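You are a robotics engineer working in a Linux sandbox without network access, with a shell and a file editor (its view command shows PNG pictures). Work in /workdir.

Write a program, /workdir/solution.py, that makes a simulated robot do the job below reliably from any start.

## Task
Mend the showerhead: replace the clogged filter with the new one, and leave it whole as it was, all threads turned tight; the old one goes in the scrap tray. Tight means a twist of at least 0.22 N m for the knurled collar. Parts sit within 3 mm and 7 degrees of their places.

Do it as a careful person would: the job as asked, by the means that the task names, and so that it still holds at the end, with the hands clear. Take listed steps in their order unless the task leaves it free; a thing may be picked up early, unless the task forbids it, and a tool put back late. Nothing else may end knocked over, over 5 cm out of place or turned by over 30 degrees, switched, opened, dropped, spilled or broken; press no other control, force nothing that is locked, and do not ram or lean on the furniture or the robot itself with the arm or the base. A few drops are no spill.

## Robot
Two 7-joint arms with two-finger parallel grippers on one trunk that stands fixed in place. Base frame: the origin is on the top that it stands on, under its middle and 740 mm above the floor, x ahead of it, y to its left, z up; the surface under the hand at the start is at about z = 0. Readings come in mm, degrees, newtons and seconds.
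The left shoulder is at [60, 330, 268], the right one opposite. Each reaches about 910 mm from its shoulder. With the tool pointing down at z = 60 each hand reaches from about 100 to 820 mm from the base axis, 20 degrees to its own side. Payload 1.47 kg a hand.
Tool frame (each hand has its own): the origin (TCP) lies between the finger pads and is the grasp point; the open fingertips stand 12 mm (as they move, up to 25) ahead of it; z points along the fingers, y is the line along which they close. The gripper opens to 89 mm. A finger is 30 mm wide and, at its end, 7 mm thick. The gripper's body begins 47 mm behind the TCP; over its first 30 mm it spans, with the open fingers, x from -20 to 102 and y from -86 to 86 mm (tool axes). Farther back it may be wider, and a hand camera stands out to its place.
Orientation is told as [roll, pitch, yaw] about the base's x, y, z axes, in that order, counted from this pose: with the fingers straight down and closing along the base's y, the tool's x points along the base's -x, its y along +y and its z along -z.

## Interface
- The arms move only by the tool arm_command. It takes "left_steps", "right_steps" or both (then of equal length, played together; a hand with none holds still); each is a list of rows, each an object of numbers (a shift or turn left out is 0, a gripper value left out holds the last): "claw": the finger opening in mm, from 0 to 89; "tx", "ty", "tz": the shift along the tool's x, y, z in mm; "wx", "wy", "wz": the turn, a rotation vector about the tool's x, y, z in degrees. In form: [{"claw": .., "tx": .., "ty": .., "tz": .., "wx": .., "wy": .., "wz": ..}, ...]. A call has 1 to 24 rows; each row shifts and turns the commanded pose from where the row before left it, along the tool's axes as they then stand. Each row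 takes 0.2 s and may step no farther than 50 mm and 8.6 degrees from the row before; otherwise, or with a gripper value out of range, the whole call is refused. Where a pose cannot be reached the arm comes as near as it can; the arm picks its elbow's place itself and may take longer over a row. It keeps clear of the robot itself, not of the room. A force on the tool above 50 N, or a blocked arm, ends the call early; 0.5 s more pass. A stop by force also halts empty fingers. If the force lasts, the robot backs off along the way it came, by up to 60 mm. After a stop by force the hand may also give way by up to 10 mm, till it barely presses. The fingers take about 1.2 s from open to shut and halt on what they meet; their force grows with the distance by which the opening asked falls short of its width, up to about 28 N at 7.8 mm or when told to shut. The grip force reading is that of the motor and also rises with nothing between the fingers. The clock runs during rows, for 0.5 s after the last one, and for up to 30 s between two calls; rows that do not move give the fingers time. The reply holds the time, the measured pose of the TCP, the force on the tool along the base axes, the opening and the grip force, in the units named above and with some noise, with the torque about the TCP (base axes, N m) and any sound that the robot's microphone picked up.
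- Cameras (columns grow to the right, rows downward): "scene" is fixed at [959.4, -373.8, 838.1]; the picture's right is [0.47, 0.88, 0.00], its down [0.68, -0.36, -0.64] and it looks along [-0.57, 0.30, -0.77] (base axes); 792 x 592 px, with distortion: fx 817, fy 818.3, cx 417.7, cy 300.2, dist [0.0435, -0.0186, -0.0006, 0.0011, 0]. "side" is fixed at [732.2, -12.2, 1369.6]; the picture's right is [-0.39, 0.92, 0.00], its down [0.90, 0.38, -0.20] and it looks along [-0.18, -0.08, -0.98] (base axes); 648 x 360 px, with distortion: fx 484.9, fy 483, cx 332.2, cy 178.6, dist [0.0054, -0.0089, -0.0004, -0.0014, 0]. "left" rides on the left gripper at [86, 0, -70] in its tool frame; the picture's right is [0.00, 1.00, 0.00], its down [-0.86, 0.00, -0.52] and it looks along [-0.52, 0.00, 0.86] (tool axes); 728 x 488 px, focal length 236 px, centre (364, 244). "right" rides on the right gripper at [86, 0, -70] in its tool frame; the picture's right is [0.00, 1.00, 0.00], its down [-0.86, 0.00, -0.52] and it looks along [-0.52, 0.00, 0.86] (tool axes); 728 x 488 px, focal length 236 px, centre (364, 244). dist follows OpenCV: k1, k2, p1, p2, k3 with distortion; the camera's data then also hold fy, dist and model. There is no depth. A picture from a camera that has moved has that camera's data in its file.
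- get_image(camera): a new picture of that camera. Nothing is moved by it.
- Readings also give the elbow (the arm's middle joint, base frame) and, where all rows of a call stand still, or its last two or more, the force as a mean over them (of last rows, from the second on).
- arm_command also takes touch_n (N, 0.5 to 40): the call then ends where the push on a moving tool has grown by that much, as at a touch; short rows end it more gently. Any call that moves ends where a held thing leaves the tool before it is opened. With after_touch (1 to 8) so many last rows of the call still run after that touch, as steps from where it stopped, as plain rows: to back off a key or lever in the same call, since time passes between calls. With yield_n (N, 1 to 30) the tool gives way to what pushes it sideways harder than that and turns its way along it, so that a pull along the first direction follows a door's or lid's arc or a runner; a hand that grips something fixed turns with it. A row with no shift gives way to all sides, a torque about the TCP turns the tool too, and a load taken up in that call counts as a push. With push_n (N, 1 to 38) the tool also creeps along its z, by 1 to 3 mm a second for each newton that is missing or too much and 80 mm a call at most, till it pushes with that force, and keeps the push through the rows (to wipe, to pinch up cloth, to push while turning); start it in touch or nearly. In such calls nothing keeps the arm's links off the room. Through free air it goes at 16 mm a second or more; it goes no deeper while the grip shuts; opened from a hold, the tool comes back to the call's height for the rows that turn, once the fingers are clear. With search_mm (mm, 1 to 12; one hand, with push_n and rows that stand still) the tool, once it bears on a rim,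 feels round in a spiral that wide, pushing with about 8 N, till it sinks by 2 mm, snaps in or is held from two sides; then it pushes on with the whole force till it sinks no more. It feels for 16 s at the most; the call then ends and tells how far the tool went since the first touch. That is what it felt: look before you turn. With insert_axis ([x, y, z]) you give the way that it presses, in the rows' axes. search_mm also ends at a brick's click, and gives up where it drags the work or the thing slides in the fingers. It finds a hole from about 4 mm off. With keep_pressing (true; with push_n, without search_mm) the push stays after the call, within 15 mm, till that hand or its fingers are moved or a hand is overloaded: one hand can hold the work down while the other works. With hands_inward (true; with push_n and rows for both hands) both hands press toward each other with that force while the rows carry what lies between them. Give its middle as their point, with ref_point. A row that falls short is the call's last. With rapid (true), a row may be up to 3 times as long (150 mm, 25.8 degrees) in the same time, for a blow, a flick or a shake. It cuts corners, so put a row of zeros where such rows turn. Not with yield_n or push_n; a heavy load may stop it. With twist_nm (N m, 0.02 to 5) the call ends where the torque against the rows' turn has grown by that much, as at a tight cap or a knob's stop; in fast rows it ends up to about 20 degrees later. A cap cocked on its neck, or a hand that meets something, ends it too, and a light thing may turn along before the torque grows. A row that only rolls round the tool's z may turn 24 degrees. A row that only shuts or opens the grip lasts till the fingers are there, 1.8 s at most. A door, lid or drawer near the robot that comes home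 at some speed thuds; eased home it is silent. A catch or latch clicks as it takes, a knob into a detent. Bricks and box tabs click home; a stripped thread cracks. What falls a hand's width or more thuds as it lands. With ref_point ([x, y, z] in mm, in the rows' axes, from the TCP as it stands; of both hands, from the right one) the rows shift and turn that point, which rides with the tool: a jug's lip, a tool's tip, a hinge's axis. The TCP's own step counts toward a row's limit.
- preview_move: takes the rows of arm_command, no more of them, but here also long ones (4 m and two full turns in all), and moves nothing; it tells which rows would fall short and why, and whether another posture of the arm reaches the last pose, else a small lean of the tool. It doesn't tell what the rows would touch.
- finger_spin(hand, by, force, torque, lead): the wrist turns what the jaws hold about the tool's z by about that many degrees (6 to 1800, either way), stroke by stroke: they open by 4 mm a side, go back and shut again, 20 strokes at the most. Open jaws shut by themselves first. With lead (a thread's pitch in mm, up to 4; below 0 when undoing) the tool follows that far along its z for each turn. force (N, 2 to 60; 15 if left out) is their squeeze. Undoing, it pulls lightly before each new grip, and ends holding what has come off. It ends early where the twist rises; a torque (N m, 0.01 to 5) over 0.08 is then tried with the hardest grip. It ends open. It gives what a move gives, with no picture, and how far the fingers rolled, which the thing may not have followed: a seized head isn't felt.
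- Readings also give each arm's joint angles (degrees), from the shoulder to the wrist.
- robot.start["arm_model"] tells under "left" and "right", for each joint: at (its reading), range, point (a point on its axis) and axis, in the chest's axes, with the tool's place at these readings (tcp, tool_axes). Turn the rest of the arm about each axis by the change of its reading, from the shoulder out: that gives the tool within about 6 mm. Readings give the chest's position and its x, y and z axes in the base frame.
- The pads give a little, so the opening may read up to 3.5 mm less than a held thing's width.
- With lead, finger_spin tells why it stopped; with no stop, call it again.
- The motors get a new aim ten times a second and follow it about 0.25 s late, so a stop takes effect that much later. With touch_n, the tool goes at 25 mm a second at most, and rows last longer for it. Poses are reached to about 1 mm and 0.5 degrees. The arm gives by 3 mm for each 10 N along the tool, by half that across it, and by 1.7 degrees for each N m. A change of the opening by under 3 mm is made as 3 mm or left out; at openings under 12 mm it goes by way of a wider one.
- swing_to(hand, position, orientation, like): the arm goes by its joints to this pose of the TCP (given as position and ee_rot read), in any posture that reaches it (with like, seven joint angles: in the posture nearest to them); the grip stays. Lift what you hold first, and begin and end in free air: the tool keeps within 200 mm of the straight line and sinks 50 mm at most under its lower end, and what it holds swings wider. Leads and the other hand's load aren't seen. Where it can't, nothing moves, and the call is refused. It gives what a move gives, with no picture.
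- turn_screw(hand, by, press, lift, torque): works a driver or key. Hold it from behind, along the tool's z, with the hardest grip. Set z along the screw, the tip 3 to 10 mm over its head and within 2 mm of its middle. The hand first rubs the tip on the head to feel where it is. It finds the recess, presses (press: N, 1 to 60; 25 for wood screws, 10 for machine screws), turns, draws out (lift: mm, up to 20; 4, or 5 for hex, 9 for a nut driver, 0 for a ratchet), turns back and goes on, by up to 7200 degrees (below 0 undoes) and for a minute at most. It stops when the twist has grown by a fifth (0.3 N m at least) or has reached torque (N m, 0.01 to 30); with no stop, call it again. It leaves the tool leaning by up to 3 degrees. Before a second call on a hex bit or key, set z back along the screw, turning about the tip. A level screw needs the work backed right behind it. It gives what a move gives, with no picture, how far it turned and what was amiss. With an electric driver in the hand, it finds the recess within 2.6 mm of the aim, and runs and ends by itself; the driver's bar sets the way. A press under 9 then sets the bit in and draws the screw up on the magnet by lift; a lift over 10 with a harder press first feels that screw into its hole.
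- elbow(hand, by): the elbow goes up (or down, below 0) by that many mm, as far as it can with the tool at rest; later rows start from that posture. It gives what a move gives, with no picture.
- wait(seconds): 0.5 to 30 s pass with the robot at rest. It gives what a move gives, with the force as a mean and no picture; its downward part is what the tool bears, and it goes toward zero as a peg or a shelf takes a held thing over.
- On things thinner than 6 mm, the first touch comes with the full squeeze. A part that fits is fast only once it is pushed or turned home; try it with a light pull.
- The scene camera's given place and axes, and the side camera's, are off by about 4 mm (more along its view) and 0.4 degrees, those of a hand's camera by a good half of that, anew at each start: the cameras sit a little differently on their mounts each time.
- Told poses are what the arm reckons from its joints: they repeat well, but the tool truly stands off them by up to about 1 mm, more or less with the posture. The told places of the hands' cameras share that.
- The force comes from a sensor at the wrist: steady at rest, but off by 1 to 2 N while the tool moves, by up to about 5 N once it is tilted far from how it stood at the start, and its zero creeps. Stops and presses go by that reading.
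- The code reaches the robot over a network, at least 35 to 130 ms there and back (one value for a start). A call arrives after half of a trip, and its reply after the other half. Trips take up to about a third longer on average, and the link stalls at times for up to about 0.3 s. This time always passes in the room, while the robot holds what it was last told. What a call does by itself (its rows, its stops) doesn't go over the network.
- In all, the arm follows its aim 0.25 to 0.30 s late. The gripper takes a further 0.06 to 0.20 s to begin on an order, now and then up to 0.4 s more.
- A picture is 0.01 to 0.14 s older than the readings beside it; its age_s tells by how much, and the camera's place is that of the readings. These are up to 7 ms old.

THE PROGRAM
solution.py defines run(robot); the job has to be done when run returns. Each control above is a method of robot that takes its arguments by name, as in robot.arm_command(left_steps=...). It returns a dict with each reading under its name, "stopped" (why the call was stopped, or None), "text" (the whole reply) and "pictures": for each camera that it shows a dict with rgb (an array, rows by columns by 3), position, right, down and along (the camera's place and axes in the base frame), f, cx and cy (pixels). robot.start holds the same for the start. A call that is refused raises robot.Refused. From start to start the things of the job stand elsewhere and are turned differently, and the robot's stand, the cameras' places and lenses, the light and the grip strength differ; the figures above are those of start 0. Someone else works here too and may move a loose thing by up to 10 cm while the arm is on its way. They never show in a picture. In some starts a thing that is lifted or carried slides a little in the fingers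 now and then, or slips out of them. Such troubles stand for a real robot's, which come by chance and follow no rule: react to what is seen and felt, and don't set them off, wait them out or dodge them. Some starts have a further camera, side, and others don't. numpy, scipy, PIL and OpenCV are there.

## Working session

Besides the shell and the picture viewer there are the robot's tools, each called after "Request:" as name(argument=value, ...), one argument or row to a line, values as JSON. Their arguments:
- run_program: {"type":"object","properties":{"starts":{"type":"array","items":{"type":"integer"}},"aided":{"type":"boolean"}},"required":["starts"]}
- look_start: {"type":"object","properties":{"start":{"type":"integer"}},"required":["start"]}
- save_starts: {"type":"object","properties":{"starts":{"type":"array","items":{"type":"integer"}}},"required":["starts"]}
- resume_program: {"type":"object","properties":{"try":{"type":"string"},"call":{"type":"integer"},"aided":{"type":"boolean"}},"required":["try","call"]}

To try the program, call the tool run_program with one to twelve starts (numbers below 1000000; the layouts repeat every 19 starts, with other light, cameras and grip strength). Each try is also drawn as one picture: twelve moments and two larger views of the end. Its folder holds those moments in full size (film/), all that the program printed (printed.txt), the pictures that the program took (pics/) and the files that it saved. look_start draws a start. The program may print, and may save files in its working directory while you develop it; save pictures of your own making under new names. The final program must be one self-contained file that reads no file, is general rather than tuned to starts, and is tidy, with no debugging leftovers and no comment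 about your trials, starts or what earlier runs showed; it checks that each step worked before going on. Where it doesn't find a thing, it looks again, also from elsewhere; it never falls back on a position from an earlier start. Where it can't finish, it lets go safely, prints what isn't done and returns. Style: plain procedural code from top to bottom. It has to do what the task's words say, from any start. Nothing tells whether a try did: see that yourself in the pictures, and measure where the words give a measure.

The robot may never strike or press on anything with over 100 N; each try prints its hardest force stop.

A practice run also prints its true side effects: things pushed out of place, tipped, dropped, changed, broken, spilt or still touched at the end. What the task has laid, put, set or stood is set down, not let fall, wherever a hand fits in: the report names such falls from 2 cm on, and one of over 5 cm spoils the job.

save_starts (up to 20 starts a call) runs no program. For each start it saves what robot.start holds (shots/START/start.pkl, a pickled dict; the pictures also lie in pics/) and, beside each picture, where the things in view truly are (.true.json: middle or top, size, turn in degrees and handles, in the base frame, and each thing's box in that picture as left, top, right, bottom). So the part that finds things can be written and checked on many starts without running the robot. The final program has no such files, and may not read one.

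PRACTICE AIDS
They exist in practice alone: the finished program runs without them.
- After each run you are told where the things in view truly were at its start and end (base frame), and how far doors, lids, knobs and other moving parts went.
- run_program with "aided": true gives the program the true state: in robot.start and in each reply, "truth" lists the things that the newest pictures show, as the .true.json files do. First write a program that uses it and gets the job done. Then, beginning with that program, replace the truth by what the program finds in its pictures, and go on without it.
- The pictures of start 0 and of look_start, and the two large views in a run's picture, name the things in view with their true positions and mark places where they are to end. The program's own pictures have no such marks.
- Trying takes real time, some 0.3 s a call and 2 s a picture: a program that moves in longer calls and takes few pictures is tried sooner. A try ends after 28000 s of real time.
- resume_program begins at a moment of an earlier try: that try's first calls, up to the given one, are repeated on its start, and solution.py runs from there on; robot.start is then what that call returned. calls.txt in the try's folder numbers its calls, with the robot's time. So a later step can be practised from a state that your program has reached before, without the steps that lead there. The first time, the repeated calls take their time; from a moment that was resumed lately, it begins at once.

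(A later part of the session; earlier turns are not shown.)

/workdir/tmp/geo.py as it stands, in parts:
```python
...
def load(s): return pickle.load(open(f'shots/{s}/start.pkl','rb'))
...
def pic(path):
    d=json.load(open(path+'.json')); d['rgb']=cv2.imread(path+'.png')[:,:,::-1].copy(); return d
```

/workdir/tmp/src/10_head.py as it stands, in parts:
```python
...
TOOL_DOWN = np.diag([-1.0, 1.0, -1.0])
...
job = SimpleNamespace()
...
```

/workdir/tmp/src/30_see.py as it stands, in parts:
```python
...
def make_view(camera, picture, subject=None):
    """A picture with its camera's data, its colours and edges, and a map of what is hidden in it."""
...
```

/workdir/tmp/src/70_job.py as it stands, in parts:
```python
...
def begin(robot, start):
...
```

```bash
cd /workdir; grep -v "^   travel" runs/017_start0/printed.txt | cut -c1-215 | sed -n 1,150p
```

```text
== [c0 p0 t0] survey [] cpu 1
   head [402.5, -73.8, 0.0] tray [698.0, -4.0, -10.0] leaflet [286.2, 120.0, 6.2] ['scene', 'right', 'left', 'side']
== [c10 p4 t19] search ['new filter'] cpu 14
   spot [c14 p8 t19] new filter 0.66 ([263.0, -80.0, 30.0], [0.0, 0.0, 1.0])
== [c14 p8 t19] choose_hand [] cpu 17
   hand right [ 70. 190.] [60.0, 250.0]
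== [c14 p8 t19] calibrate [] cpu 19
   make_way left [310.0, 230.0, 420.0, 0.0, -0.0, 287.0]
      move [c22 p9 t48] False [398.3, -74.4, 119.6, 0.1, -0.1, -300.2] goal [398.6, -75.1, 120.0, 0.0, 0.0, 60.0] F [-0.2, 0.1, 0.1] T [-0.01, -0.03, 0.0] w 75.9 
      move [c24 p10 t51] False [398.6, -74.7, 119.3, 0.1, -0.2, -236.8] goal [398.7, -75.0, 120.0, 0.0, 0.0, 123.3] F [-0.2, 0.3, 0.0] T [-0.04, -0.03, -0.01] w 75.9 
      move [c26 p11 t54] False [398.5, -75.1, 119.3, -0.1, -0.2, -173.5] goal [398.9, -75.5, 120.0, 0.0, 0.0, 186.7] F [-0.2, 0.1, 0.1] T [0.0, -0.03, 0.0] w 75.9 
      move [c28 p12 t57] False [397.3, -75.3, 119.6, -0.3, 0.1, -109.8] goal [398.1, -75.5, 120.0, 0.0, 0.0, 250.0] F [-0.1, 0.1, 0.0] T [-0.01, -0.02, 0.0] w 75.9 
   head [398.6, -75.4, 0.0] error [0.18, 0.07, 1.09] [0.8, 0.68, 0.69, 0.78, 0.82] TRUE [400.0, -75.0, 96.0] tilt 0 yaw 0.0
== [c30 p13 t59] unscrew [] cpu 22
      move [c35 p13 t71] False [397.9, -75.6, 93.0, 0.1, -0.1, -289.8] goal [398.6, -75.4, 92.9, 0.0, 0.0, 70.0] F [-0.2, -0.1, 0.0] T [0.02, -0.03, 0.01] w 68.1 
      move [c60 p13 t152] True [399.4, -74.8, 93.7, 0.1, 0.6, -170.3] goal [398.6, -75.4, 108.3, 0.0, 0.0, 190.0] F [2.8, -1.8, 0.1] T [0.7, 0.08, -0.04] w 55.9 
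      move [c64 p13 t164] True [399.6, -74.9, 95.2, -0.1, 0.6, -169.9] goal [398.6, -75.4, 108.9, 0.0, 0.0, 190.0] F [2.4, 2.1, 1.3] T [0.2, -0.02, -0.01] w 55.9 
      move [c68 p13 t176] False [397.1, -75.5, 104.9, -0.2, 0.2, -170.1] goal [398.6, -75.4, 108.9, 0.0, 0.0, 190.0] F [-0.3, 0.1, -0.3] T [-0.02, -0.05, -0.01] w 55.9 
== [c68 p13 t176] bring ['collar', 'table'] cpu 23
   grip  [c72 p14 t182] collar [0.79, 0.79] in hand [0.6, -0.5, 11.7] -0.0 change [0.6, -0.5, -2.2] -> [519.8, -74.3, 86.5] TRUE [519.0, -75.0, 86.0] tilt 0 yaw 115.0
      move [c74 p14 t188] True [518.1, -75.0, 22.2, 0.0, 0.1, -169.9] goal [518.6, -75.4, 14.1, 0.0, 0.0, 190.0] F [-0.2, -0.1, 0.4] T [0.02, -0.03, 0.01] w 55.9 [518.6, -74.4, 10.5]
   sight [c76 p15 t189] collar right [0.79] table [517.7, -76.5, 10.5] [0.01, 0.0, 1.0] TRUE [519.0, -76.0, 10.0] tilt 0 yaw 115.0
== [c77 p15 t192] bring ['face', 'table'] cpu 26
   sight [c82 p16 t199] face right [0.78] head [396.4, -75.0, 96.2] [0.0, -0.0, 1.0] TRUE [398.0, -75.0, 96.0] tilt 0 yaw 0.0
      move [c84 p16 t202] False [396.5, -75.5, 116.3, -0.1, 0.1, -229.8] goal [396.4, -75.0, 116.2, 0.0, 0.0, 130.0] F [-0.7, -0.1, 0.1] T [0.01, -0.1, -0.01] w 63.2 
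   grip  [c89 p17 t210] face [0.13, 0.21] in hand [-0.5, -0.0, 20.1] 0.2 change [0.0, 0.0, 0.0] -> [399.1, -195.8, 90.2] TRUE [398.0, -196.0, 15.0] tilt 0 yaw 16.0
Trouble: something lies on the place.
Trouble: the face slipped out of the fingers.
   spot [c95 p21 t215] face 0.58 ([401.0, -193.0, 15.2], [0.0, 0.0, 1.0])
== [c95 p21 t215] bring ['disc', 'table'] cpu 37
   sight [c99 p22 t228] disc right [0.95] head [397.2, -75.5, 101.5] [0.0, -0.0, 1.0] TRUE [398.0, -76.0, 102.0] tilt 0 yaw -1.0
      move [c101 p22 t232] False [397.5, -75.6, 122.1, 0.0, 0.1, -229.9] goal [397.2, -75.5, 122.4, 0.0, 0.0, 130.0] F [-0.8, 0.0, 0.2] T [-0.01, -0.11, -0.01] w 54.3 
   grip  [c106 p23 t238] disc [0.88, 0.88] in hand [0.6, -0.5, 21.0] 0.3 change [0.9, -0.5, 0.5] -> [303.5, -171.3, 78.1] TRUE [303.0, -172.0, 79.0] tilt 0 yaw -1.0
      move [c108 p23 t244] True [302.9, -171.7, 25.3, 0.1, 0.5, -230.0] goal [302.7, -171.6, 15.1, 0.0, 0.3, -229.9] F [-0.5, -0.1, 0.4] T [0.01, -0.08, -0.01] w 35.1 [303.7, -172.0, 4.3]
   sight [c110 p24 t246] disc right [0.96] table [302.1, -172.5, 4.5] [0.0, -0.01, 1.0] TRUE [303.0, -172.0, 5.0] tilt 0 yaw -1.0
== [c111 p24 t249] bring ['old filter', 'tray'] cpu 43
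   sight [c116 p25 t254] old filter right [0.72] head [397.2, -75.1, 74.0] [0.0, -0.0, 1.0] TRUE [399.0, -75.0, 74.0] tilt 0 yaw 0.0
      move [c118 p25 t258] False [396.9, -75.1, 107.3, 0.0, 0.0, -230.0] goal [397.2, -75.1, 107.4, 0.0, 0.0, 130.0] F [-0.6, -0.1, 0.3] T [0.0, -0.08, -0.01] w 54.3 
   grip  [c123 p26 t266] old filter [0.53, 0.59] in hand [-10.6, 0.4, 51.6] -5.6 change [-10.7, 0.4, 18.3] -> [670.8, 7.3, 85.6] TRUE [679.0, -1.0, 104.0] tilt 1 yaw 0.0
Trouble: the old filter has slid in the fingers.
   grip  [c129 p29 t274] old filter [0.54, 0.6] in hand [-1.1, -0.2, 34.7] 1.9 change [9.5, -0.7, -16.9] -> [691.3, -14.0, 121.2] TRUE [691.0, -15.0, 122.0] tilt 6 yaw -80.0
Trouble: the old filter has slid in the fingers.
   grip  [c134 p32 t280] old filter [0.47, 0.59] in hand [-9.4, -0.7, 50.4] -6.1 change [-8.3, -0.5, 15.7] -> [673.5, 6.1, 89.4] TRUE [680.0, -2.0, 106.0] tilt 2 yaw 0.0
Trouble: the old filter has slid in the fingers.
   grip  [c140 p35 t288] old filter [0.6, 0.62] in hand [-6.3, -0.8, 44.7] -6.1 change [3.1, -0.1, -5.7] -> [695.6, -6.5, 110.3] TRUE [690.0, -13.0, 120.0] tilt 6 yaw -80.0
Trouble: the old filter has slid in the fingers.
   grip  [c145 p38 t293] old filter [0.57, 0.66] in hand [0.6, -0.8, 34.2] -0.2 change [6.9, -0.0, -10.5] -> [693.4, -10.1, 115.2] TRUE [693.0, -11.0, 115.0] tilt 6 yaw -80.0
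Trouble: the old filter has slid in the fingers.
   grip  [c151 p41 t303] old filter [0.67, 0.65] in hand [1.0, -0.9, 33.7] -0.2 change [0.4, -0.1, -0.6] -> [678.0, 0.5, 105.3] TRUE [679.0, -1.0, 105.0] tilt 1 yaw 120.0
      move [c155 p43 t310] True [679.1, -1.6, 68.0, 0.0, -0.2, -109.9] goal [678.9, -1.4, 58.3, 0.0, 0.0, -110.0] F [-0.9, -0.1, 0.7] T [0.07, -0.14, -0.01] w 34.1 [678.5, -0.5, 34.3]
   sight [c157 p44 t312] old filter right [0.76] tray [678.5, -2.7, 34.0] [0.0, -0.0, 1.0] TRUE [680.0, -2.0, 34.0] tilt 0 yaw 120.0
== [c158 p44 t314] bring ['new filter', 'head'] cpu 61
   sight [c162 p45 t321] new filter right [0.8] table [267.0, -77.9, 30.0] [0.0, 0.0, 1.0] TRUE [269.0, -78.0, 30.0] tilt 0 yaw 75.0
      move [c164 p45 t326] False [267.1, -78.3, 62.9, -0.1, -0.1, -229.9] goal [267.0, -77.9, 63.4, 0.0, 0.0, 130.0] F [-0.9, -0.3, 0.4] T [0.04, -0.14, -0.02] w 53.6 
   sight [c165 p46 t326] new filter right [0.75] table [266.7, -77.7, 30.2] [-0.0, 0.0, 1.0] TRUE [269.0, -78.0, 30.0] tilt 0 yaw 75.0
   grip  [c171 p47 t335] new filter [0.38, 0.42] in hand [1.5, -0.1, 46.5] 16.3 change [2.2, -0.1, 13.7] -> [399.5, -77.7, 144.7] TRUE [399.0, -78.0, 158.0] tilt 0 yaw 74.0
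Trouble: the new filter has turned in the fingers.
   grip  [c175 p48 t340] new filter [0.43, 0.73] in hand [0.7, -0.5, 32.1] 1.2 change [-0.8, -0.5, -14.4] -> [395.9, -71.7, 171.3] TRUE [396.0, -72.0, 170.0] tilt 16 yaw 73.0
Trouble: the new filter has turned in the fingers.
   grip  [c178 p49 t344] new filter [0.4, 0.41] in hand [-9.9, -0.8, 50.2] -6.2 change [-10.6, -0.3, 18.1] -> [392.1, -68.2, 140.2] TRUE [399.0, -77.0, 157.0] tilt 2 yaw 74.0
      move [c180 p49 t350] True [408.3, -87.0, 145.1, 0.3, -6.4, -230.1] goal [407.8, -87.6, 118.9, 0.0, -6.2, -229.9] F [-1.2, -0.7, 0.7] T [0.02, -0.15, -0.03] w 33.5 [398.8, -74.8, 96.3]
   grip  [c182 p50 t352] new filter [0.22, 0.37] in hand [-2.1, -1.0, 62.0] 23.9 change [7.8, -0.2, 11.8] -> [402.9, -80.7, 146.4] TRUE [407.0, -86.0, 174.0] tilt 6 yaw 74.0
Trouble: the new filter has turned in the fingers.
   grip  [c186 p51 t358] new filter [0.42, 0.58] in hand [-1.4, -0.6, 41.5] -10.2 change [0.7, 0.4, -20.5] -> [391.8, -71.8, 176.8] TRUE [391.0, -72.0, 185.0] tilt 24 yaw 92.0
Trouble: the new filter has turned in the fingers.
   grip  [c189 p52 t363] new filter [0.13, 0.29] in hand [-1.4, -0.6, 41.5] -10.2 change [0.0, 0.0, 0.0] -> [399.3, -75.8, 158.1] TRUE [400.0, -80.0, 166.0] tilt 10 yaw 54.0
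      move [c191 p52 t370] True [402.0, -83.1, 126.1, -0.4, -10.3, -249.8] goal [401.0, -83.8, 110.6, 0.0, -10.2, -249.9] F [1.3, 2.7, -1.7] T [0.02, -0.32, -0.08] w 33.5 [399.8, -74.5, 85.5]
   grip  [c193 p53 t372] new filter [0.1, 0.27] in hand [-1.4, -0.6, 41.5] -10.2 change [0.0, 0.0, 0.0] -> [398.8, -75.2, 158.8] TRUE [400.0, -79.0, 167.0] tilt 10 yaw 54.0
      move [c195 p53 t379] True [402.2, -83.6, 126.4, -0.3, -10.4, -249.9] goal [401.0, -83.8, 110.6, 0.0, -10.2, -249.9] F [0.1, 2.6, 0.0] T [0.04, -0.23, -0.07] w 33.5 [399.9, -75.0, 85.9]
   grip  [c197 p54 t380] new filter [0.16, 0.27] in hand [-1.4, -0.6, 41.5] -10.2 change [0.0, 0.0, 0.0] -> [398.5, -76.0, 158.2] TRUE [400.0, -80.0, 166.0] tilt 10 yaw 54.0
      move [c199 p54 t388] True [402.7, -82.9, 126.0, 0.1, -10.1, -249.9] goal [401.9, -83.8, 110.6, 0.0, -10.2, -249.9] F [-1.0, 2.2, -1.5] T [0.0, -0.2, -0.06] w 33.5 [400.2, -74.6, 85.4]
   grip  [c201 p55 t389] new filter [0.16, 0.27] in hand [-1.4, -0.6, 41.5] -10.2 change [0.0, 0.0, 0.0] -> [400.3, -76.4, 159.2] TRUE [402.0, -80.0, 167.0] tilt 10 yaw 54.0
      move [c203 p55 t396] True [402.2, -82.8, 125.4, 0.0, -9.9, -249.8] goal [401.0, -82.9, 110.6, 0.0, -10.2, -249.9] F [-0.1, 0.7, -1.8] T [-0.1, -0.25, -0.07] w 33.5 [399.8, -74.6, 84.8]
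   grip  [c205 p56 t398] new filter [0.12, 0.29] in hand [-1.4, -0.6, 41.5] -10.2 change [0.0, 0.0, 0.0] -> [399.6, -74.5, 159.0] TRUE [401.0, -79.0, 167.0] tilt 10 yaw 54.0
      move [c207 p56 t405] True [401.8, -83.6, 126.6, -0.7, -10.4, -249.7] goal [400.1, -83.8, 110.6, 0.0, -10.2, -249.9] F [1.1, 3.1, -2.8] T [0.04, -0.3, -0.06] w 33.5 [399.8, -74.9, 86.1]
   grip  [c209 p57 t407] new filter [0.15, 0.27] in hand [-1.4, -0.6, 41.5] -10.2 change [0.0, 0.0, 0.0] -> [397.8, -77.5, 159.0] TRUE [399.0, -81.0, 166.0] tilt 10 yaw 54.0
      move [c211 p57 t414] True [402.4, -84.2, 128.5, -0.3, -10.8, -249.5] goal [401.0, -84.7, 110.6, 0.0, -10.2, -249.9] F [-0.3, 4.1, -2.3] T [0.17, -0.31, -0.08] w 33.5 [400.0, -75.3, 88.0]
   grip  [c213 p58 t416] new filter [0.18, 0.24] in hand [-1.4, -0.6, 41.5] -10.2 change [0.0, 0.0, 0.0] -> [399.1, -78.9, 158.6] TRUE [400.0, -82.0, 167.0] tilt 11 yaw 54.0
      move [c215 p58 t422] True [403.0, -84.6, 129.0, 0.1, -10.8, -249.4] goal [402.6, -83.8, 110.6, 0.0, -10.2, -249.9] F [-1.4, 3.5, -1.3] T [0.11, -0.17, -0.04] w 33.5 [400.3, -75.9, 88.5]
   grip  [c217 p59 t424] new filter [0.19, 0.26] in hand [-1.4, -0.6, 41.5] -10.2 change [0.0, 0.0, 0.0] -> [401.8, -78.0, 159.0] TRUE [403.0, -81.0, 167.0] tilt 12 yaw 54.0
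      move [c219 p59 t430] True [403.2, -84.1, 142.1, 0.2, -10.0, -250.0] goal [401.8, -82.4, 110.6, 0.0, -10.2, -249.9] F [-1.3, -0.7, -0.3] T [-0.07, -0.16, -0.04] w 33.3 [400.7, -75.9, 101.5]
   grip  [c221 p60 t431] new filter [0.16, 0.28] in hand [-1.4, -0.6, 41.5] -10.2 change [0.0, 0.0, 0.0] -> [400.6, -75.4, 158.9] TRUE [401.0, -78.0, 162.0] tilt 10 yaw 53.0
      move [c223 p60 t438] True [401.7, -83.8, 131.0, -0.6, -9.8, -250.1] goal [400.2, -82.4, 110.6, 0.0, -10.2, -249.9] F [2.2, 1.9, -2.3] T [-0.07, -0.36, -0.07] w 33.3 [399.8, -75.5, 90.4]
   grip  [c225 p61 t440] new filter [0.13, 0.25] in hand [-1.4, -0.6, 41.5] -10.2 change [0.0, 0.0, 0.0] -> [398.3, -75.7, 159.2] TRUE [399.0, -79.0, 163.0] tilt 10 yaw 53.0
      move [c227 p61 t446] True [401.5, -84.5, 131.9, -1.0, -10.3, -249.7] goal [399.4, -83.8, 110.6, 0.0, -10.2, -249.9] F [2.7, 3.8, -3.1] T [0.12, -0.44, -0.1] w 33.3 [399.7, -75.8, 91.4]
   grip  [c229 p62 t448] new filter [0.14, 0.31] in hand [-0.1, -0.9, 61.3] 22.1 change [1.3, -0.3, 19.8] -> [395.7, -76.3, 139.6] TRUE [397.0, -81.0, 162.0] tilt 10 yaw 54.0
Trouble: the new filter has turned in the fingers.
   grip  [c234 p63 t454] new filter [0.38, 0.68] in hand [-1.3, -0.7, 40.3] -1.8 change [-1.2, 0.2, -21.0] -> [392.2, -69.1, 177.2] TRUE [393.0, -70.0, 181.0] tilt 22 yaw 72.0
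Trouble: the new filter has turned in the fingers.
   grip  [c237 p64 t460] new filter [0.66, 0.67] in hand [-1.5, -0.7, 40.8] -1.8 change [-0.3, 0.0, 0.5] -> [398.8, -75.7, 157.7] TRUE [401.0, -75.0, 160.0] tilt 2 yaw 174.0
      move [c239 p64 t469] True [401.1, -73.4, 111.9, 0.0, -1.9, -129.6] goal [400.9, -73.7, 110.7, 0.0, -1.8, -129.9] F [-2.1, -0.7, 1.0] T [0.0, -0.13, -0.01] w 33.3 [398.7, -75.2, 71.2]
   sight [c241 p65 t470] new filter right [0.69] head [398.3, -76.5, 73.9] [-0.0, -0.0, 1.0] TRUE [401.0, -75.0, 74.0] tilt 0 yaw 174.0
== [c242 p65 t472] bring ['disc', 'head'] cpu 91
   sight [c246 p66 t478] disc right [0.96] table [302.4, -172.7, 4.5] [0.0, -0.0, 1.0] TRUE [303.0, -172.0, 5.0] tilt 0 yaw -1.0
      move [c248 p66 t484] False [303.6, -172.5, 25.2, -0.2, -0.2, -229.7] goal [302.4, -172.7, 25.3, 0.0, 0.0, -229.9] F [-1.1, -0.1, 0.3] T [0.0, -0.16, -0.01] w 54.3 
   sight [c249 p67 t484] disc right [0.95] table [302.1, -172.4, 4.6] [0.01, -0.0, 1.0] TRUE [303.0, -172.0, 5.0] tilt 0 yaw -1.0
   grip  [c255 p68 t493] disc [0.76, 0.76] in hand [-2.3, -0.3, 23.8] 0.3 change [-1.4, -0.3, 3.1] -> [398.2, -74.7, 129.4] TRUE [399.0, -76.0, 133.0] tilt 1 yaw -1.0
      move [c257 p68 t498] False [399.7, -77.4, 122.5, -0.1, 0.4, -229.8] goal [399.6, -77.9, 121.3, 0.0, 0.3, -229.7] F [-1.0, 1.1, 2.0] T [0.07, -0.15, -0.01] w 35.1 [398.6, -75.5, 98.7]
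   sight [c259 p69 t500] disc right [0.93] head [398.1, -76.9, 101.5] [-0.0, 0.0, 1.0] TRUE [399.0, -77.0, 102.0] tilt 0 yaw -3.0
== [c260 p69 t501] bring ['face', 'head'] cpu 95
   sight [c264 p70 t506] face right [0.9] table [397.3, -196.1, 15.3] [0.0, -0.0, 1.0] TRUE [398.0, -196.0, 15.0] tilt 0 yaw 16.0
      move [c266 p70 t511] False [397.3, -196.1, 35.5, -0.1, 0.1, -259.9] goal [397.3, -196.1, 35.2, 0.0, 0.0, -259.8] F [-0.8, 0.0, 0.5] T [0.0, -0.12, -0.02] w 63.2 
   sight [c267 p71 t511] face right [0.82] table [397.0, -196.1, 15.3] [0.0, 0.0, 1.0] TRUE [398.0, -196.0, 15.0] tilt 0 yaw 16.0
   grip  [c272 p72 t520] face [0.4, 0.5] in hand [-6.1, 0.9, 40.0] 31.3 change [-6.1, 0.9, 19.8] -> [397.0, -70.0, 123.3] TRUE [399.0, -76.0, 143.0] tilt 0 yaw 17.0
Trouble: the face has turned in the fingers.
   grip  [c276 p73 t526] face [0.5, 0.62] in hand [-5.6, 1.3, 24.3] 6.0 change [0.5, 0.4, -15.7] -> [396.9, -68.0, 156.7] TRUE [399.0, -70.0, 163.0] tilt 31 yaw 15.0
Trouble: the face has turned in the fingers.
   grip  [c279 p74 t530] face [0.62, 0.62] in hand [-5.7, 1.2, 42.2] 30.6 change [-0.1, -0.0, 17.9] -> [399.2, -77.1, 125.6] TRUE [401.0, -80.0, 148.0] tilt 6 yaw 17.0
Trouble: the face has turned in the fingers.
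   grip  [c283 p75 t535] face [0.54, 0.65] in hand [-2.5, 1.2, 22.7] -0.8 change [3.2, -0.0, -19.5] -> [397.1, -68.0, 161.5] TRUE [399.0, -69.0, 165.0] tilt 30 yaw 16.0
Trouble: the face has turned in the fingers.
   grip  [c286 p76 t540] face [0.41, 0.61] in hand [-8.3, 1.8, 42.9] 30.8 change [-5.8, 0.6, 20.2] -> [398.8, -69.9, 123.4] TRUE [400.0, -79.0, 146.0] tilt 1 yaw -3.0
Trouble: the face has turned in the fingers.
   grip  [c290 p77 t546] face [0.56, 0.54] in hand [-11.6, 1.5, 47.3] 30.8 change [-3.4, -0.3, 4.4] -> [399.3, -74.8, 137.7] TRUE [400.0, -71.0, 167.0] tilt 30 yaw 15.0
      move [c292 p77 t552] True [397.2, -62.4, 148.4, 0.1, 30.6, -259.6] goal [397.3, -61.9, 138.7, 0.0, 30.8, -259.9] F [-0.8, 0.0, 1.4] T [0.07, -0.06, 0.04] w 43.7 [398.2, -76.5, 101.8]
   grip  [c294 p78 t553] face [0.53, 0.85] in hand [-8.9, 0.4, 26.8] 6.3 change [2.7, -1.1, -20.5] -> [397.6, -68.3, 162.0] TRUE [399.0, -72.0, 172.0] tilt 30 yaw 16.0
Trouble: the face has turned in the fingers.
   grip  [c297 p79 t559] face [0.87, 0.87] in hand [-7.4, -0.4, 25.1] 6.3 change [1.5, -0.8, -1.7] -> [399.2, -74.7, 144.8] TRUE [406.0, -75.0, 150.0] tilt 6 yaw 97.0
      move [c299 p79 t564] True [403.5, -76.9, 141.3, -0.5, 6.4, -180.0] goal [402.9, -76.6, 117.9, 0.0, 6.3, -179.9] F [-0.6, -0.1, 1.3] T [0.0, -0.12, -0.01] w 43.7 [399.0, -76.2, 115.6]
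   grip  [c301 p80 t565] face [0.82, 0.86] in hand [-7.6, -0.3, 25.4] 12.2 change [-0.2, 0.1, 0.3] -> [397.8, -77.5, 143.1] TRUE [405.0, -78.0, 149.0] tilt 1 yaw 98.0
      move [c303 p80 t570] True [400.5, -77.2, 141.5, -0.1, 12.3, -180.0] goal [400.3, -76.5, 118.5, 0.0, 12.2, -179.9] F [-1.0, -0.1, 1.1] T [-0.02, -0.1, -0.02] w 43.7 [398.5, -76.8, 115.1]
   grip  [c305 p81 t571] face [0.73, 0.78] in hand [-7.8, -0.4, 24.9] 13.4 change [-0.2, -0.1, -0.5] -> [398.1, -77.6, 144.5] TRUE [404.0, -78.0, 150.0] tilt 2 yaw 99.0
      move [c307 p81 t577] True [402.0, -77.8, 141.0, -0.1, 13.4, -180.0] goal [401.0, -76.5, 118.2, 0.0, 13.4, -179.9] F [-0.9, 0.1, 1.8] T [-0.02, -0.07, -0.02] w 43.2 [400.2, -77.3, 115.0]
   grip  [c309 p82 t578] face [0.79, 0.83] in hand [-6.1, -0.3, 23.6] 20.6 change [1.7, 0.1, -1.3] -> [401.1, -77.5, 145.7] TRUE [406.0, -78.0, 150.0] tilt 1 yaw 100.0
Trouble: the face has turned in the fingers.
   grip  [c313 p83 t585] face [0.82, 0.87] in hand [-6.5, -0.3, 24.0] 20.6 change [-0.4, 0.0, 0.5] -> [398.4, -75.5, 142.3] TRUE [398.0, -79.0, 148.0] tilt 7 yaw 0.0
      move [c315 p83 t590] True [398.4, -74.1, 142.2, -0.3, 20.6, -279.8] goal [398.4, -73.7, 116.9, 0.0, 20.6, -279.9] F [-1.0, 0.1, 1.2] T [0.04, -0.13, 0.03] w 43.2 [398.4, -76.6, 117.4]
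   grip  [c317 p84 t591] face [0.85, 0.85] in hand [-6.6, -0.3, 23.7] 20.6 change [-0.1, 0.0, -0.4] -> [398.5, -77.2, 143.6] TRUE [398.0, -81.0, 150.0] tilt 6 yaw 0.0
      move [c319 p84 t596] True [398.8, -74.2, 141.0, -0.2, 20.9, -279.9] goal [398.4, -73.9, 116.6, 0.0, 20.6, -279.9] F [-0.9, 0.2, 0.5] T [0.01, -0.12, 0.02] w 43.2 [398.7, -76.5, 116.5]
   grip  [c321 p85 t597] face [0.84, 0.85] in hand [-2.9, -0.7, 18.4] 25.4 change [3.7, -0.4, -5.3] -> [397.9, -79.4, 149.5] TRUE [397.0, -81.0, 149.0] tilt 3 yaw 1.0
      move [c323 p85 t601] True [400.6, -71.4, 141.3, 0.0, 25.3, -279.8] goal [399.5, -70.8, 110.0, 0.0, 25.4, -279.9] F [-0.9, 0.5, 1.6] T [0.04, -0.11, 0.03] w 43.2 [400.4, -76.7, 123.4]
   grip  [c325 p86 t602] face [0.86, 0.88] in hand [-2.0, -0.6, 19.9] 20.8 change [0.9, 0.0, 1.4] -> [399.9, -79.0, 141.9] TRUE [400.0, -79.0, 143.0] tilt 6 yaw 1.0
      move [c327 p86 t610] True [398.7, -70.7, 115.4, -0.2, 20.8, -280.0] goal [398.6, -70.0, 111.4, 0.0, 20.8, -279.9] F [-1.0, 0.1, 1.5] T [0.03, -0.12, 0.03] w 43.2 [398.5, -75.9, 96.1]
   sight [c329 p87 t611] face right [0.82] head [397.3, -75.8, 96.3] [0.0, -0.0, 1.0] TRUE [399.0, -76.0, 96.0] tilt 0 yaw 2.0
== [c330 p87 t613] bring ['collar', 'head'] cpu 124
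   sight [c334 p88 t619] collar right [0.77] table [517.4, -75.9, 10.3] [0.01, 0.0, 1.0] TRUE [519.0, -76.0, 10.0] tilt 0 yaw 115.0
      move [c336 p88 t625] False [517.5, -76.5, 24.0, 0.1, 0.0, -170.1] goal [517.4, -75.9, 24.3, 0.0, 0.0, -170.0] F [-0.8, 0.2, 0.8] T [-0.04, -0.13, -0.01] w 76.4 
   sight [c337 p89 t625] collar right [0.79] table [517.8, -76.1, 10.6] [0.01, 0.0, 1.0] TRUE [519.0, -76.0, 10.0] tilt 0 yaw 115.0
   grip  [c342 p90 t633] collar [0.69, 0.7] in hand [1.8, -0.4, 14.1] 0.3 change [1.4, -0.4, 0.7] -> [400.0, -75.5, 137.2] TRUE [399.0, -77.0, 137.0] tilt 0 yaw 115.0
      move [c344 p90 t640] True [396.3, -76.1, 105.0, 0.0, 0.7, -170.1] goal [396.2, -76.4, 95.0, 0.0, 0.3, -170.1] F [-0.2, 0.6, 0.8] T [0.01, -0.16, -0.03] w 55.9 [398.2, -75.3, 90.9]
   grip  [c346 p91 t642] collar [0.67, 0.67] in hand [1.8, -0.4, 14.1] 0.3 change [-0.0, 0.0, 0.0] -> [397.6, -76.9, 138.5] TRUE [397.0, -78.0, 138.0] tilt 1 yaw 115.0
      move [c348 p91 t648] True [395.8, -76.6, 105.2, 0.0, 0.6, -170.1] goal [396.2, -76.4, 95.0, 0.0, 0.3, -170.1] F [-1.3, 0.1, 1.3] T [-0.02, -0.14, -0.01] w 55.9 [397.6, -75.8, 91.1]
   grip  [c350 p92 t650] collar [0.67, 0.67] in hand [1.7, -0.4, 14.1] 0.3 change [-0.0, -0.0, 0.0] -> [397.4, -76.7, 138.4] TRUE [397.0, -78.0, 138.0] tilt 1 yaw 115.0
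      move [c352 p92 t658] True [398.3, -75.1, 99.5, -0.1, 0.8, -170.0] goal [397.1, -76.4, 95.1, 0.0, 0.3, -170.1] F [0.6, 2.3, 0.3] T [0.06, -0.19, -0.02] w 55.9 [400.1, -74.3, 85.4]
   sight [c354 p93 t659] collar right [0.39, 0.45] head [395.5, -75.4, 85.0] [0.0, 0.0, 1.0] TRUE [400.0, -75.0, 85.0] tilt 0 yaw 115.0
== [c355 p93 t662] screw_on [] cpu 132
      move [c359 p93 t668] False [399.3, -76.3, 98.8, 0.0, 0.1, -170.0] goal [398.6, -75.4, 98.9, 0.0, 0.0, 190.0] F [-1.1, 0.0, 0.8] T [-0.02, -0.15, -0.03] w 68.4 
      move [c362 p93 t675] False [399.6, -74.5, 98.9, -0.1, -0.1, -290.1] goal [398.6, -75.4, 97.3, 0.0, 0.0, 70.0] F [2.1, 5.0, 0.6] T [-0.14, -0.14, 0.01] w 55.9 
      move [c365 p93 t686] False [399.6, -74.3, 96.3, -0.3, -0.2, -290.0] goal [398.6, -75.4, 94.6, 0.0, 0.0, 70.0] F [0.1, 3.4, 2.0] T [0.0, -0.05, -0.04] w 55.9 
      move [c368 p93 t696] False [399.5, -74.5, 93.1, -0.1, -0.1, -290.0] goal [398.6, -75.4, 91.9, 0.0, 0.0, 70.0] F [2.8, 5.5, 0.7] T [-0.14, -0.07, 0.0] w 55.9 
```

```bash
cd /workdir; cat > tmp/t_tcp.py <<'EOF'
exec(open('tmp/dev.py').read())
d=geo.load(0); begin(None,d)
print(job.mount['right'][0], job.mount['left'][0]); print(job.mount['right'][1])
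for f in sorted(glob.glob('runs/017_start0/pics/*right.png'))[3:14]:
    p=geo.pic(f[:-4]); v=make_view('right',p,None)
    print(f[-14:],v.tcp.round(2),Rotation.from_matrix(v.tool@TOOL_DOWN).as_euler('xyz',degrees=True).round(2))
print({k:v for k,v in p.items() if k!='rgb'})
EOF
python3 tmp/t_tcp.py; grep "^   travel" runs/017_start0/printed.txt | cut -c1-200 | sed -n 3,10p;  grep -n "disc" runs/017_start2/printed.txt | cut -c1-220
```

```text
[ 86.4009156   -0.57067689 -69.59910999] [ 85.60039322  -0.27137593 -69.19963176]
[[-8.45329737e-04  1.00000202e+00  2.54668505e-04]
 [-8.57001836e-01 -5.94942789e-04 -5.15199746e-01]
 [-5.15196772e-01 -8.03441130e-04  8.57002708e-01]]
/025_right.png [401.81 -72.26 159.7 ] [ 0.22 -0.13 59.81]
/028_right.png [397.49 -74.04 119.73] [ 0.2  -0.15 59.85]
/030_right.png [397.05 -75.06 119.55] [  0.27  -0.36 123.24]
/033_right.png [397.03 -76.37 119.84] [-6.0000e-02 -4.8000e-01 -1.7354e+02]
/035_right.png [396.81 -76.58 120.08] [-3.2000e-01 -5.0000e-02 -1.0984e+02]
/094_right.png [518.12 -76.19  98.8 ] [   0.     -0.59 -170.  ]
/099_right.png [517.42 -76.97  22.38] [ 2.000e-02 -1.900e-01 -1.699e+02]
/105_right.png [397.3  -75.47 156.98] [  0.18  -0.58 130.19]
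/113_right.png [ 397.51 -195.94  110.72] [2.9000e-01 6.0000e-02 1.3017e+02]
/118_right.png [ 397.5  -195.96  110.7 ] [3.2000e-01 7.0000e-02 1.3017e+02]
/125_right.png [396.65 -75.05 161.78] [ 1.2000e-01 -4.0000e-02  1.3012e+02]
{'position': [452.9, -140.7, 231.3], 'right': [-0.7652, -0.6438, 0.0017], 'down': [-0.5508, 0.6562, 0.5159], 'along': [-0.3332, 0.3938, -0.8566], 'f': 235.8, 'cx': 364.0, 'cy': 244.0, 'age_s': 0.047}
   travel [c20 p8 t45] right [402.0, -74.0, 160.0, 0.0, 0.0, 60.0] off [0.2, 0.7, 0.0, 0.1, -0.1, -0.1] j [-24.0, -6.0, 60.0, 132.0, 6.0, 51.0, 152.0] elb 24
   travel [c34 p13 t68] right [399.0, -75.0, 148.0, 0.0, 0.0, 70.0] off [-0.5, 0.0, 0.2, 0.0, -0.1, 0.1] j [-56.0, -48.0, 82.0, 130.0, 52.0, 69.0, 108.0] elb 230
   travel [c71 p13 t182] right [519.0, -75.0, 99.0, 0.0, 0.0, 190.0] off [0.4, 0.3, -0.6, -0.1, -0.2, -0.0] j [-100.0, -34.0, 123.0, 112.0, 35.0, 54.0, -5.0] elb 121
   travel [c81 p15 t199] right [399.0, -75.0, 156.0, 0.0, 0.0, 130.0] off [0.3, 0.1, 0.2, 0.0, -0.2, 0.1] j [-103.0, 4.0, 140.0, 133.0, -3.0, 50.0, 89.0] elb 13
   travel [c88 p16 t210] right [399.0, -196.0, 110.0, 0.0, 0.0, -230.0] off [0.3, -0.2, 0.0, 0.1, 0.1, -0.1] j [-114.0, 12.0, 135.0, 148.0, -14.0, 42.0, 82.0] elb 46
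   travel [c98 p21 t228] right [399.0, -75.0, 162.0, 0.0, 0.0, 130.0] off [-0.2, 0.2, -0.1, 0.0, 0.1, 0.1] j [-104.0, 5.0, 141.0, 133.0, -4.0, 51.0, 90.0] elb 16
   travel [c105 p22 t238] right [303.0, -172.0, 100.0, 0.0, 0.0, -230.0] off [-0.0, 0.3, -0.6, -0.1, -0.1, 0.0] j [-115.0, 27.0, 144.0, 162.0, -23.0, 43.0, 100.0] elb 78
   travel [c115 p24 t254] right [399.0, -75.0, 150.0, 0.0, 0.0, 130.0] off [0.3, -0.2, 0.1, 0.0, 0.0, 0.0] j [-108.0, 3.0, 145.0, 134.0, -2.0, 49.0, 89.0] elb 9
41:== [c99 p20 t215] bring ['disc', 'table'] cpu 35
43:   sight [c103 p21 t220] disc right [0.93] head [498.9, -76.9, 101.5] [0.0, -0.0, 1.0] TRUE [499.0, -76.0, 102.0] tilt 0 yaw 1.0
46:   grip  [c110 p22 t230] disc [0.73, 0.87] in hand [-6.0, -0.2, 24.5] 6.8 change [-5.8, -0.2, 4.4] -> [593.2, 1.1, 75.0] TRUE [596.0, -3.0, 79.0] tilt 0 yaw 1.0
47:Trouble: the disc has slid in the fingers.
49:   grip  [c114 p23 t235] disc [0.87, 0.87] in hand [-5.7, -0.5, 24.8] 6.8 change [0.2, -0.4, 0.2] -> [595.9, -4.2, 80.1] TRUE [598.0, -8.0, 85.0] tilt 7 yaw 1.0
51:   sight [c118 p24 t242] disc right [0.96] table [597.6, -7.9, 4.5] [0.0, -0.0, 1.0] TRUE [598.0, -7.0, 5.0] tilt 0 yaw 1.0
81:== [c174 p45 t327] bring ['disc', 'head'] cpu 64
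83:   sight [c178 p46 t332] disc right [0.97] table [598.1, -8.3, 4.5] [0.0, -0.0, 1.0] TRUE [598.0, -7.0, 5.0] tilt 0 yaw 1.0
85:   sight [c181 p47 t338] disc right [0.95] table [597.6, -8.3, 4.5] [0.0, -0.0, 1.0] TRUE [598.0, -7.0, 5.0] tilt 0 yaw 1.0
87:   grip  [c186 p48 t347] disc [0.87, 0.88] in hand [-6.0, -0.4, 25.5] 7.2 change [-5.6, -0.4, 4.1] -> [496.7, -70.2, 128.5] TRUE [499.0, -74.0, 133.0] tilt 0 yaw 1.0
89:   sight [c190 p49 t353] disc right [0.56] head [500.6, -77.8, 101.5] [-0.0, 0.0, 1.0] TRUE [502.0, -80.0, 106.0] tilt 18 yaw 3.0
```

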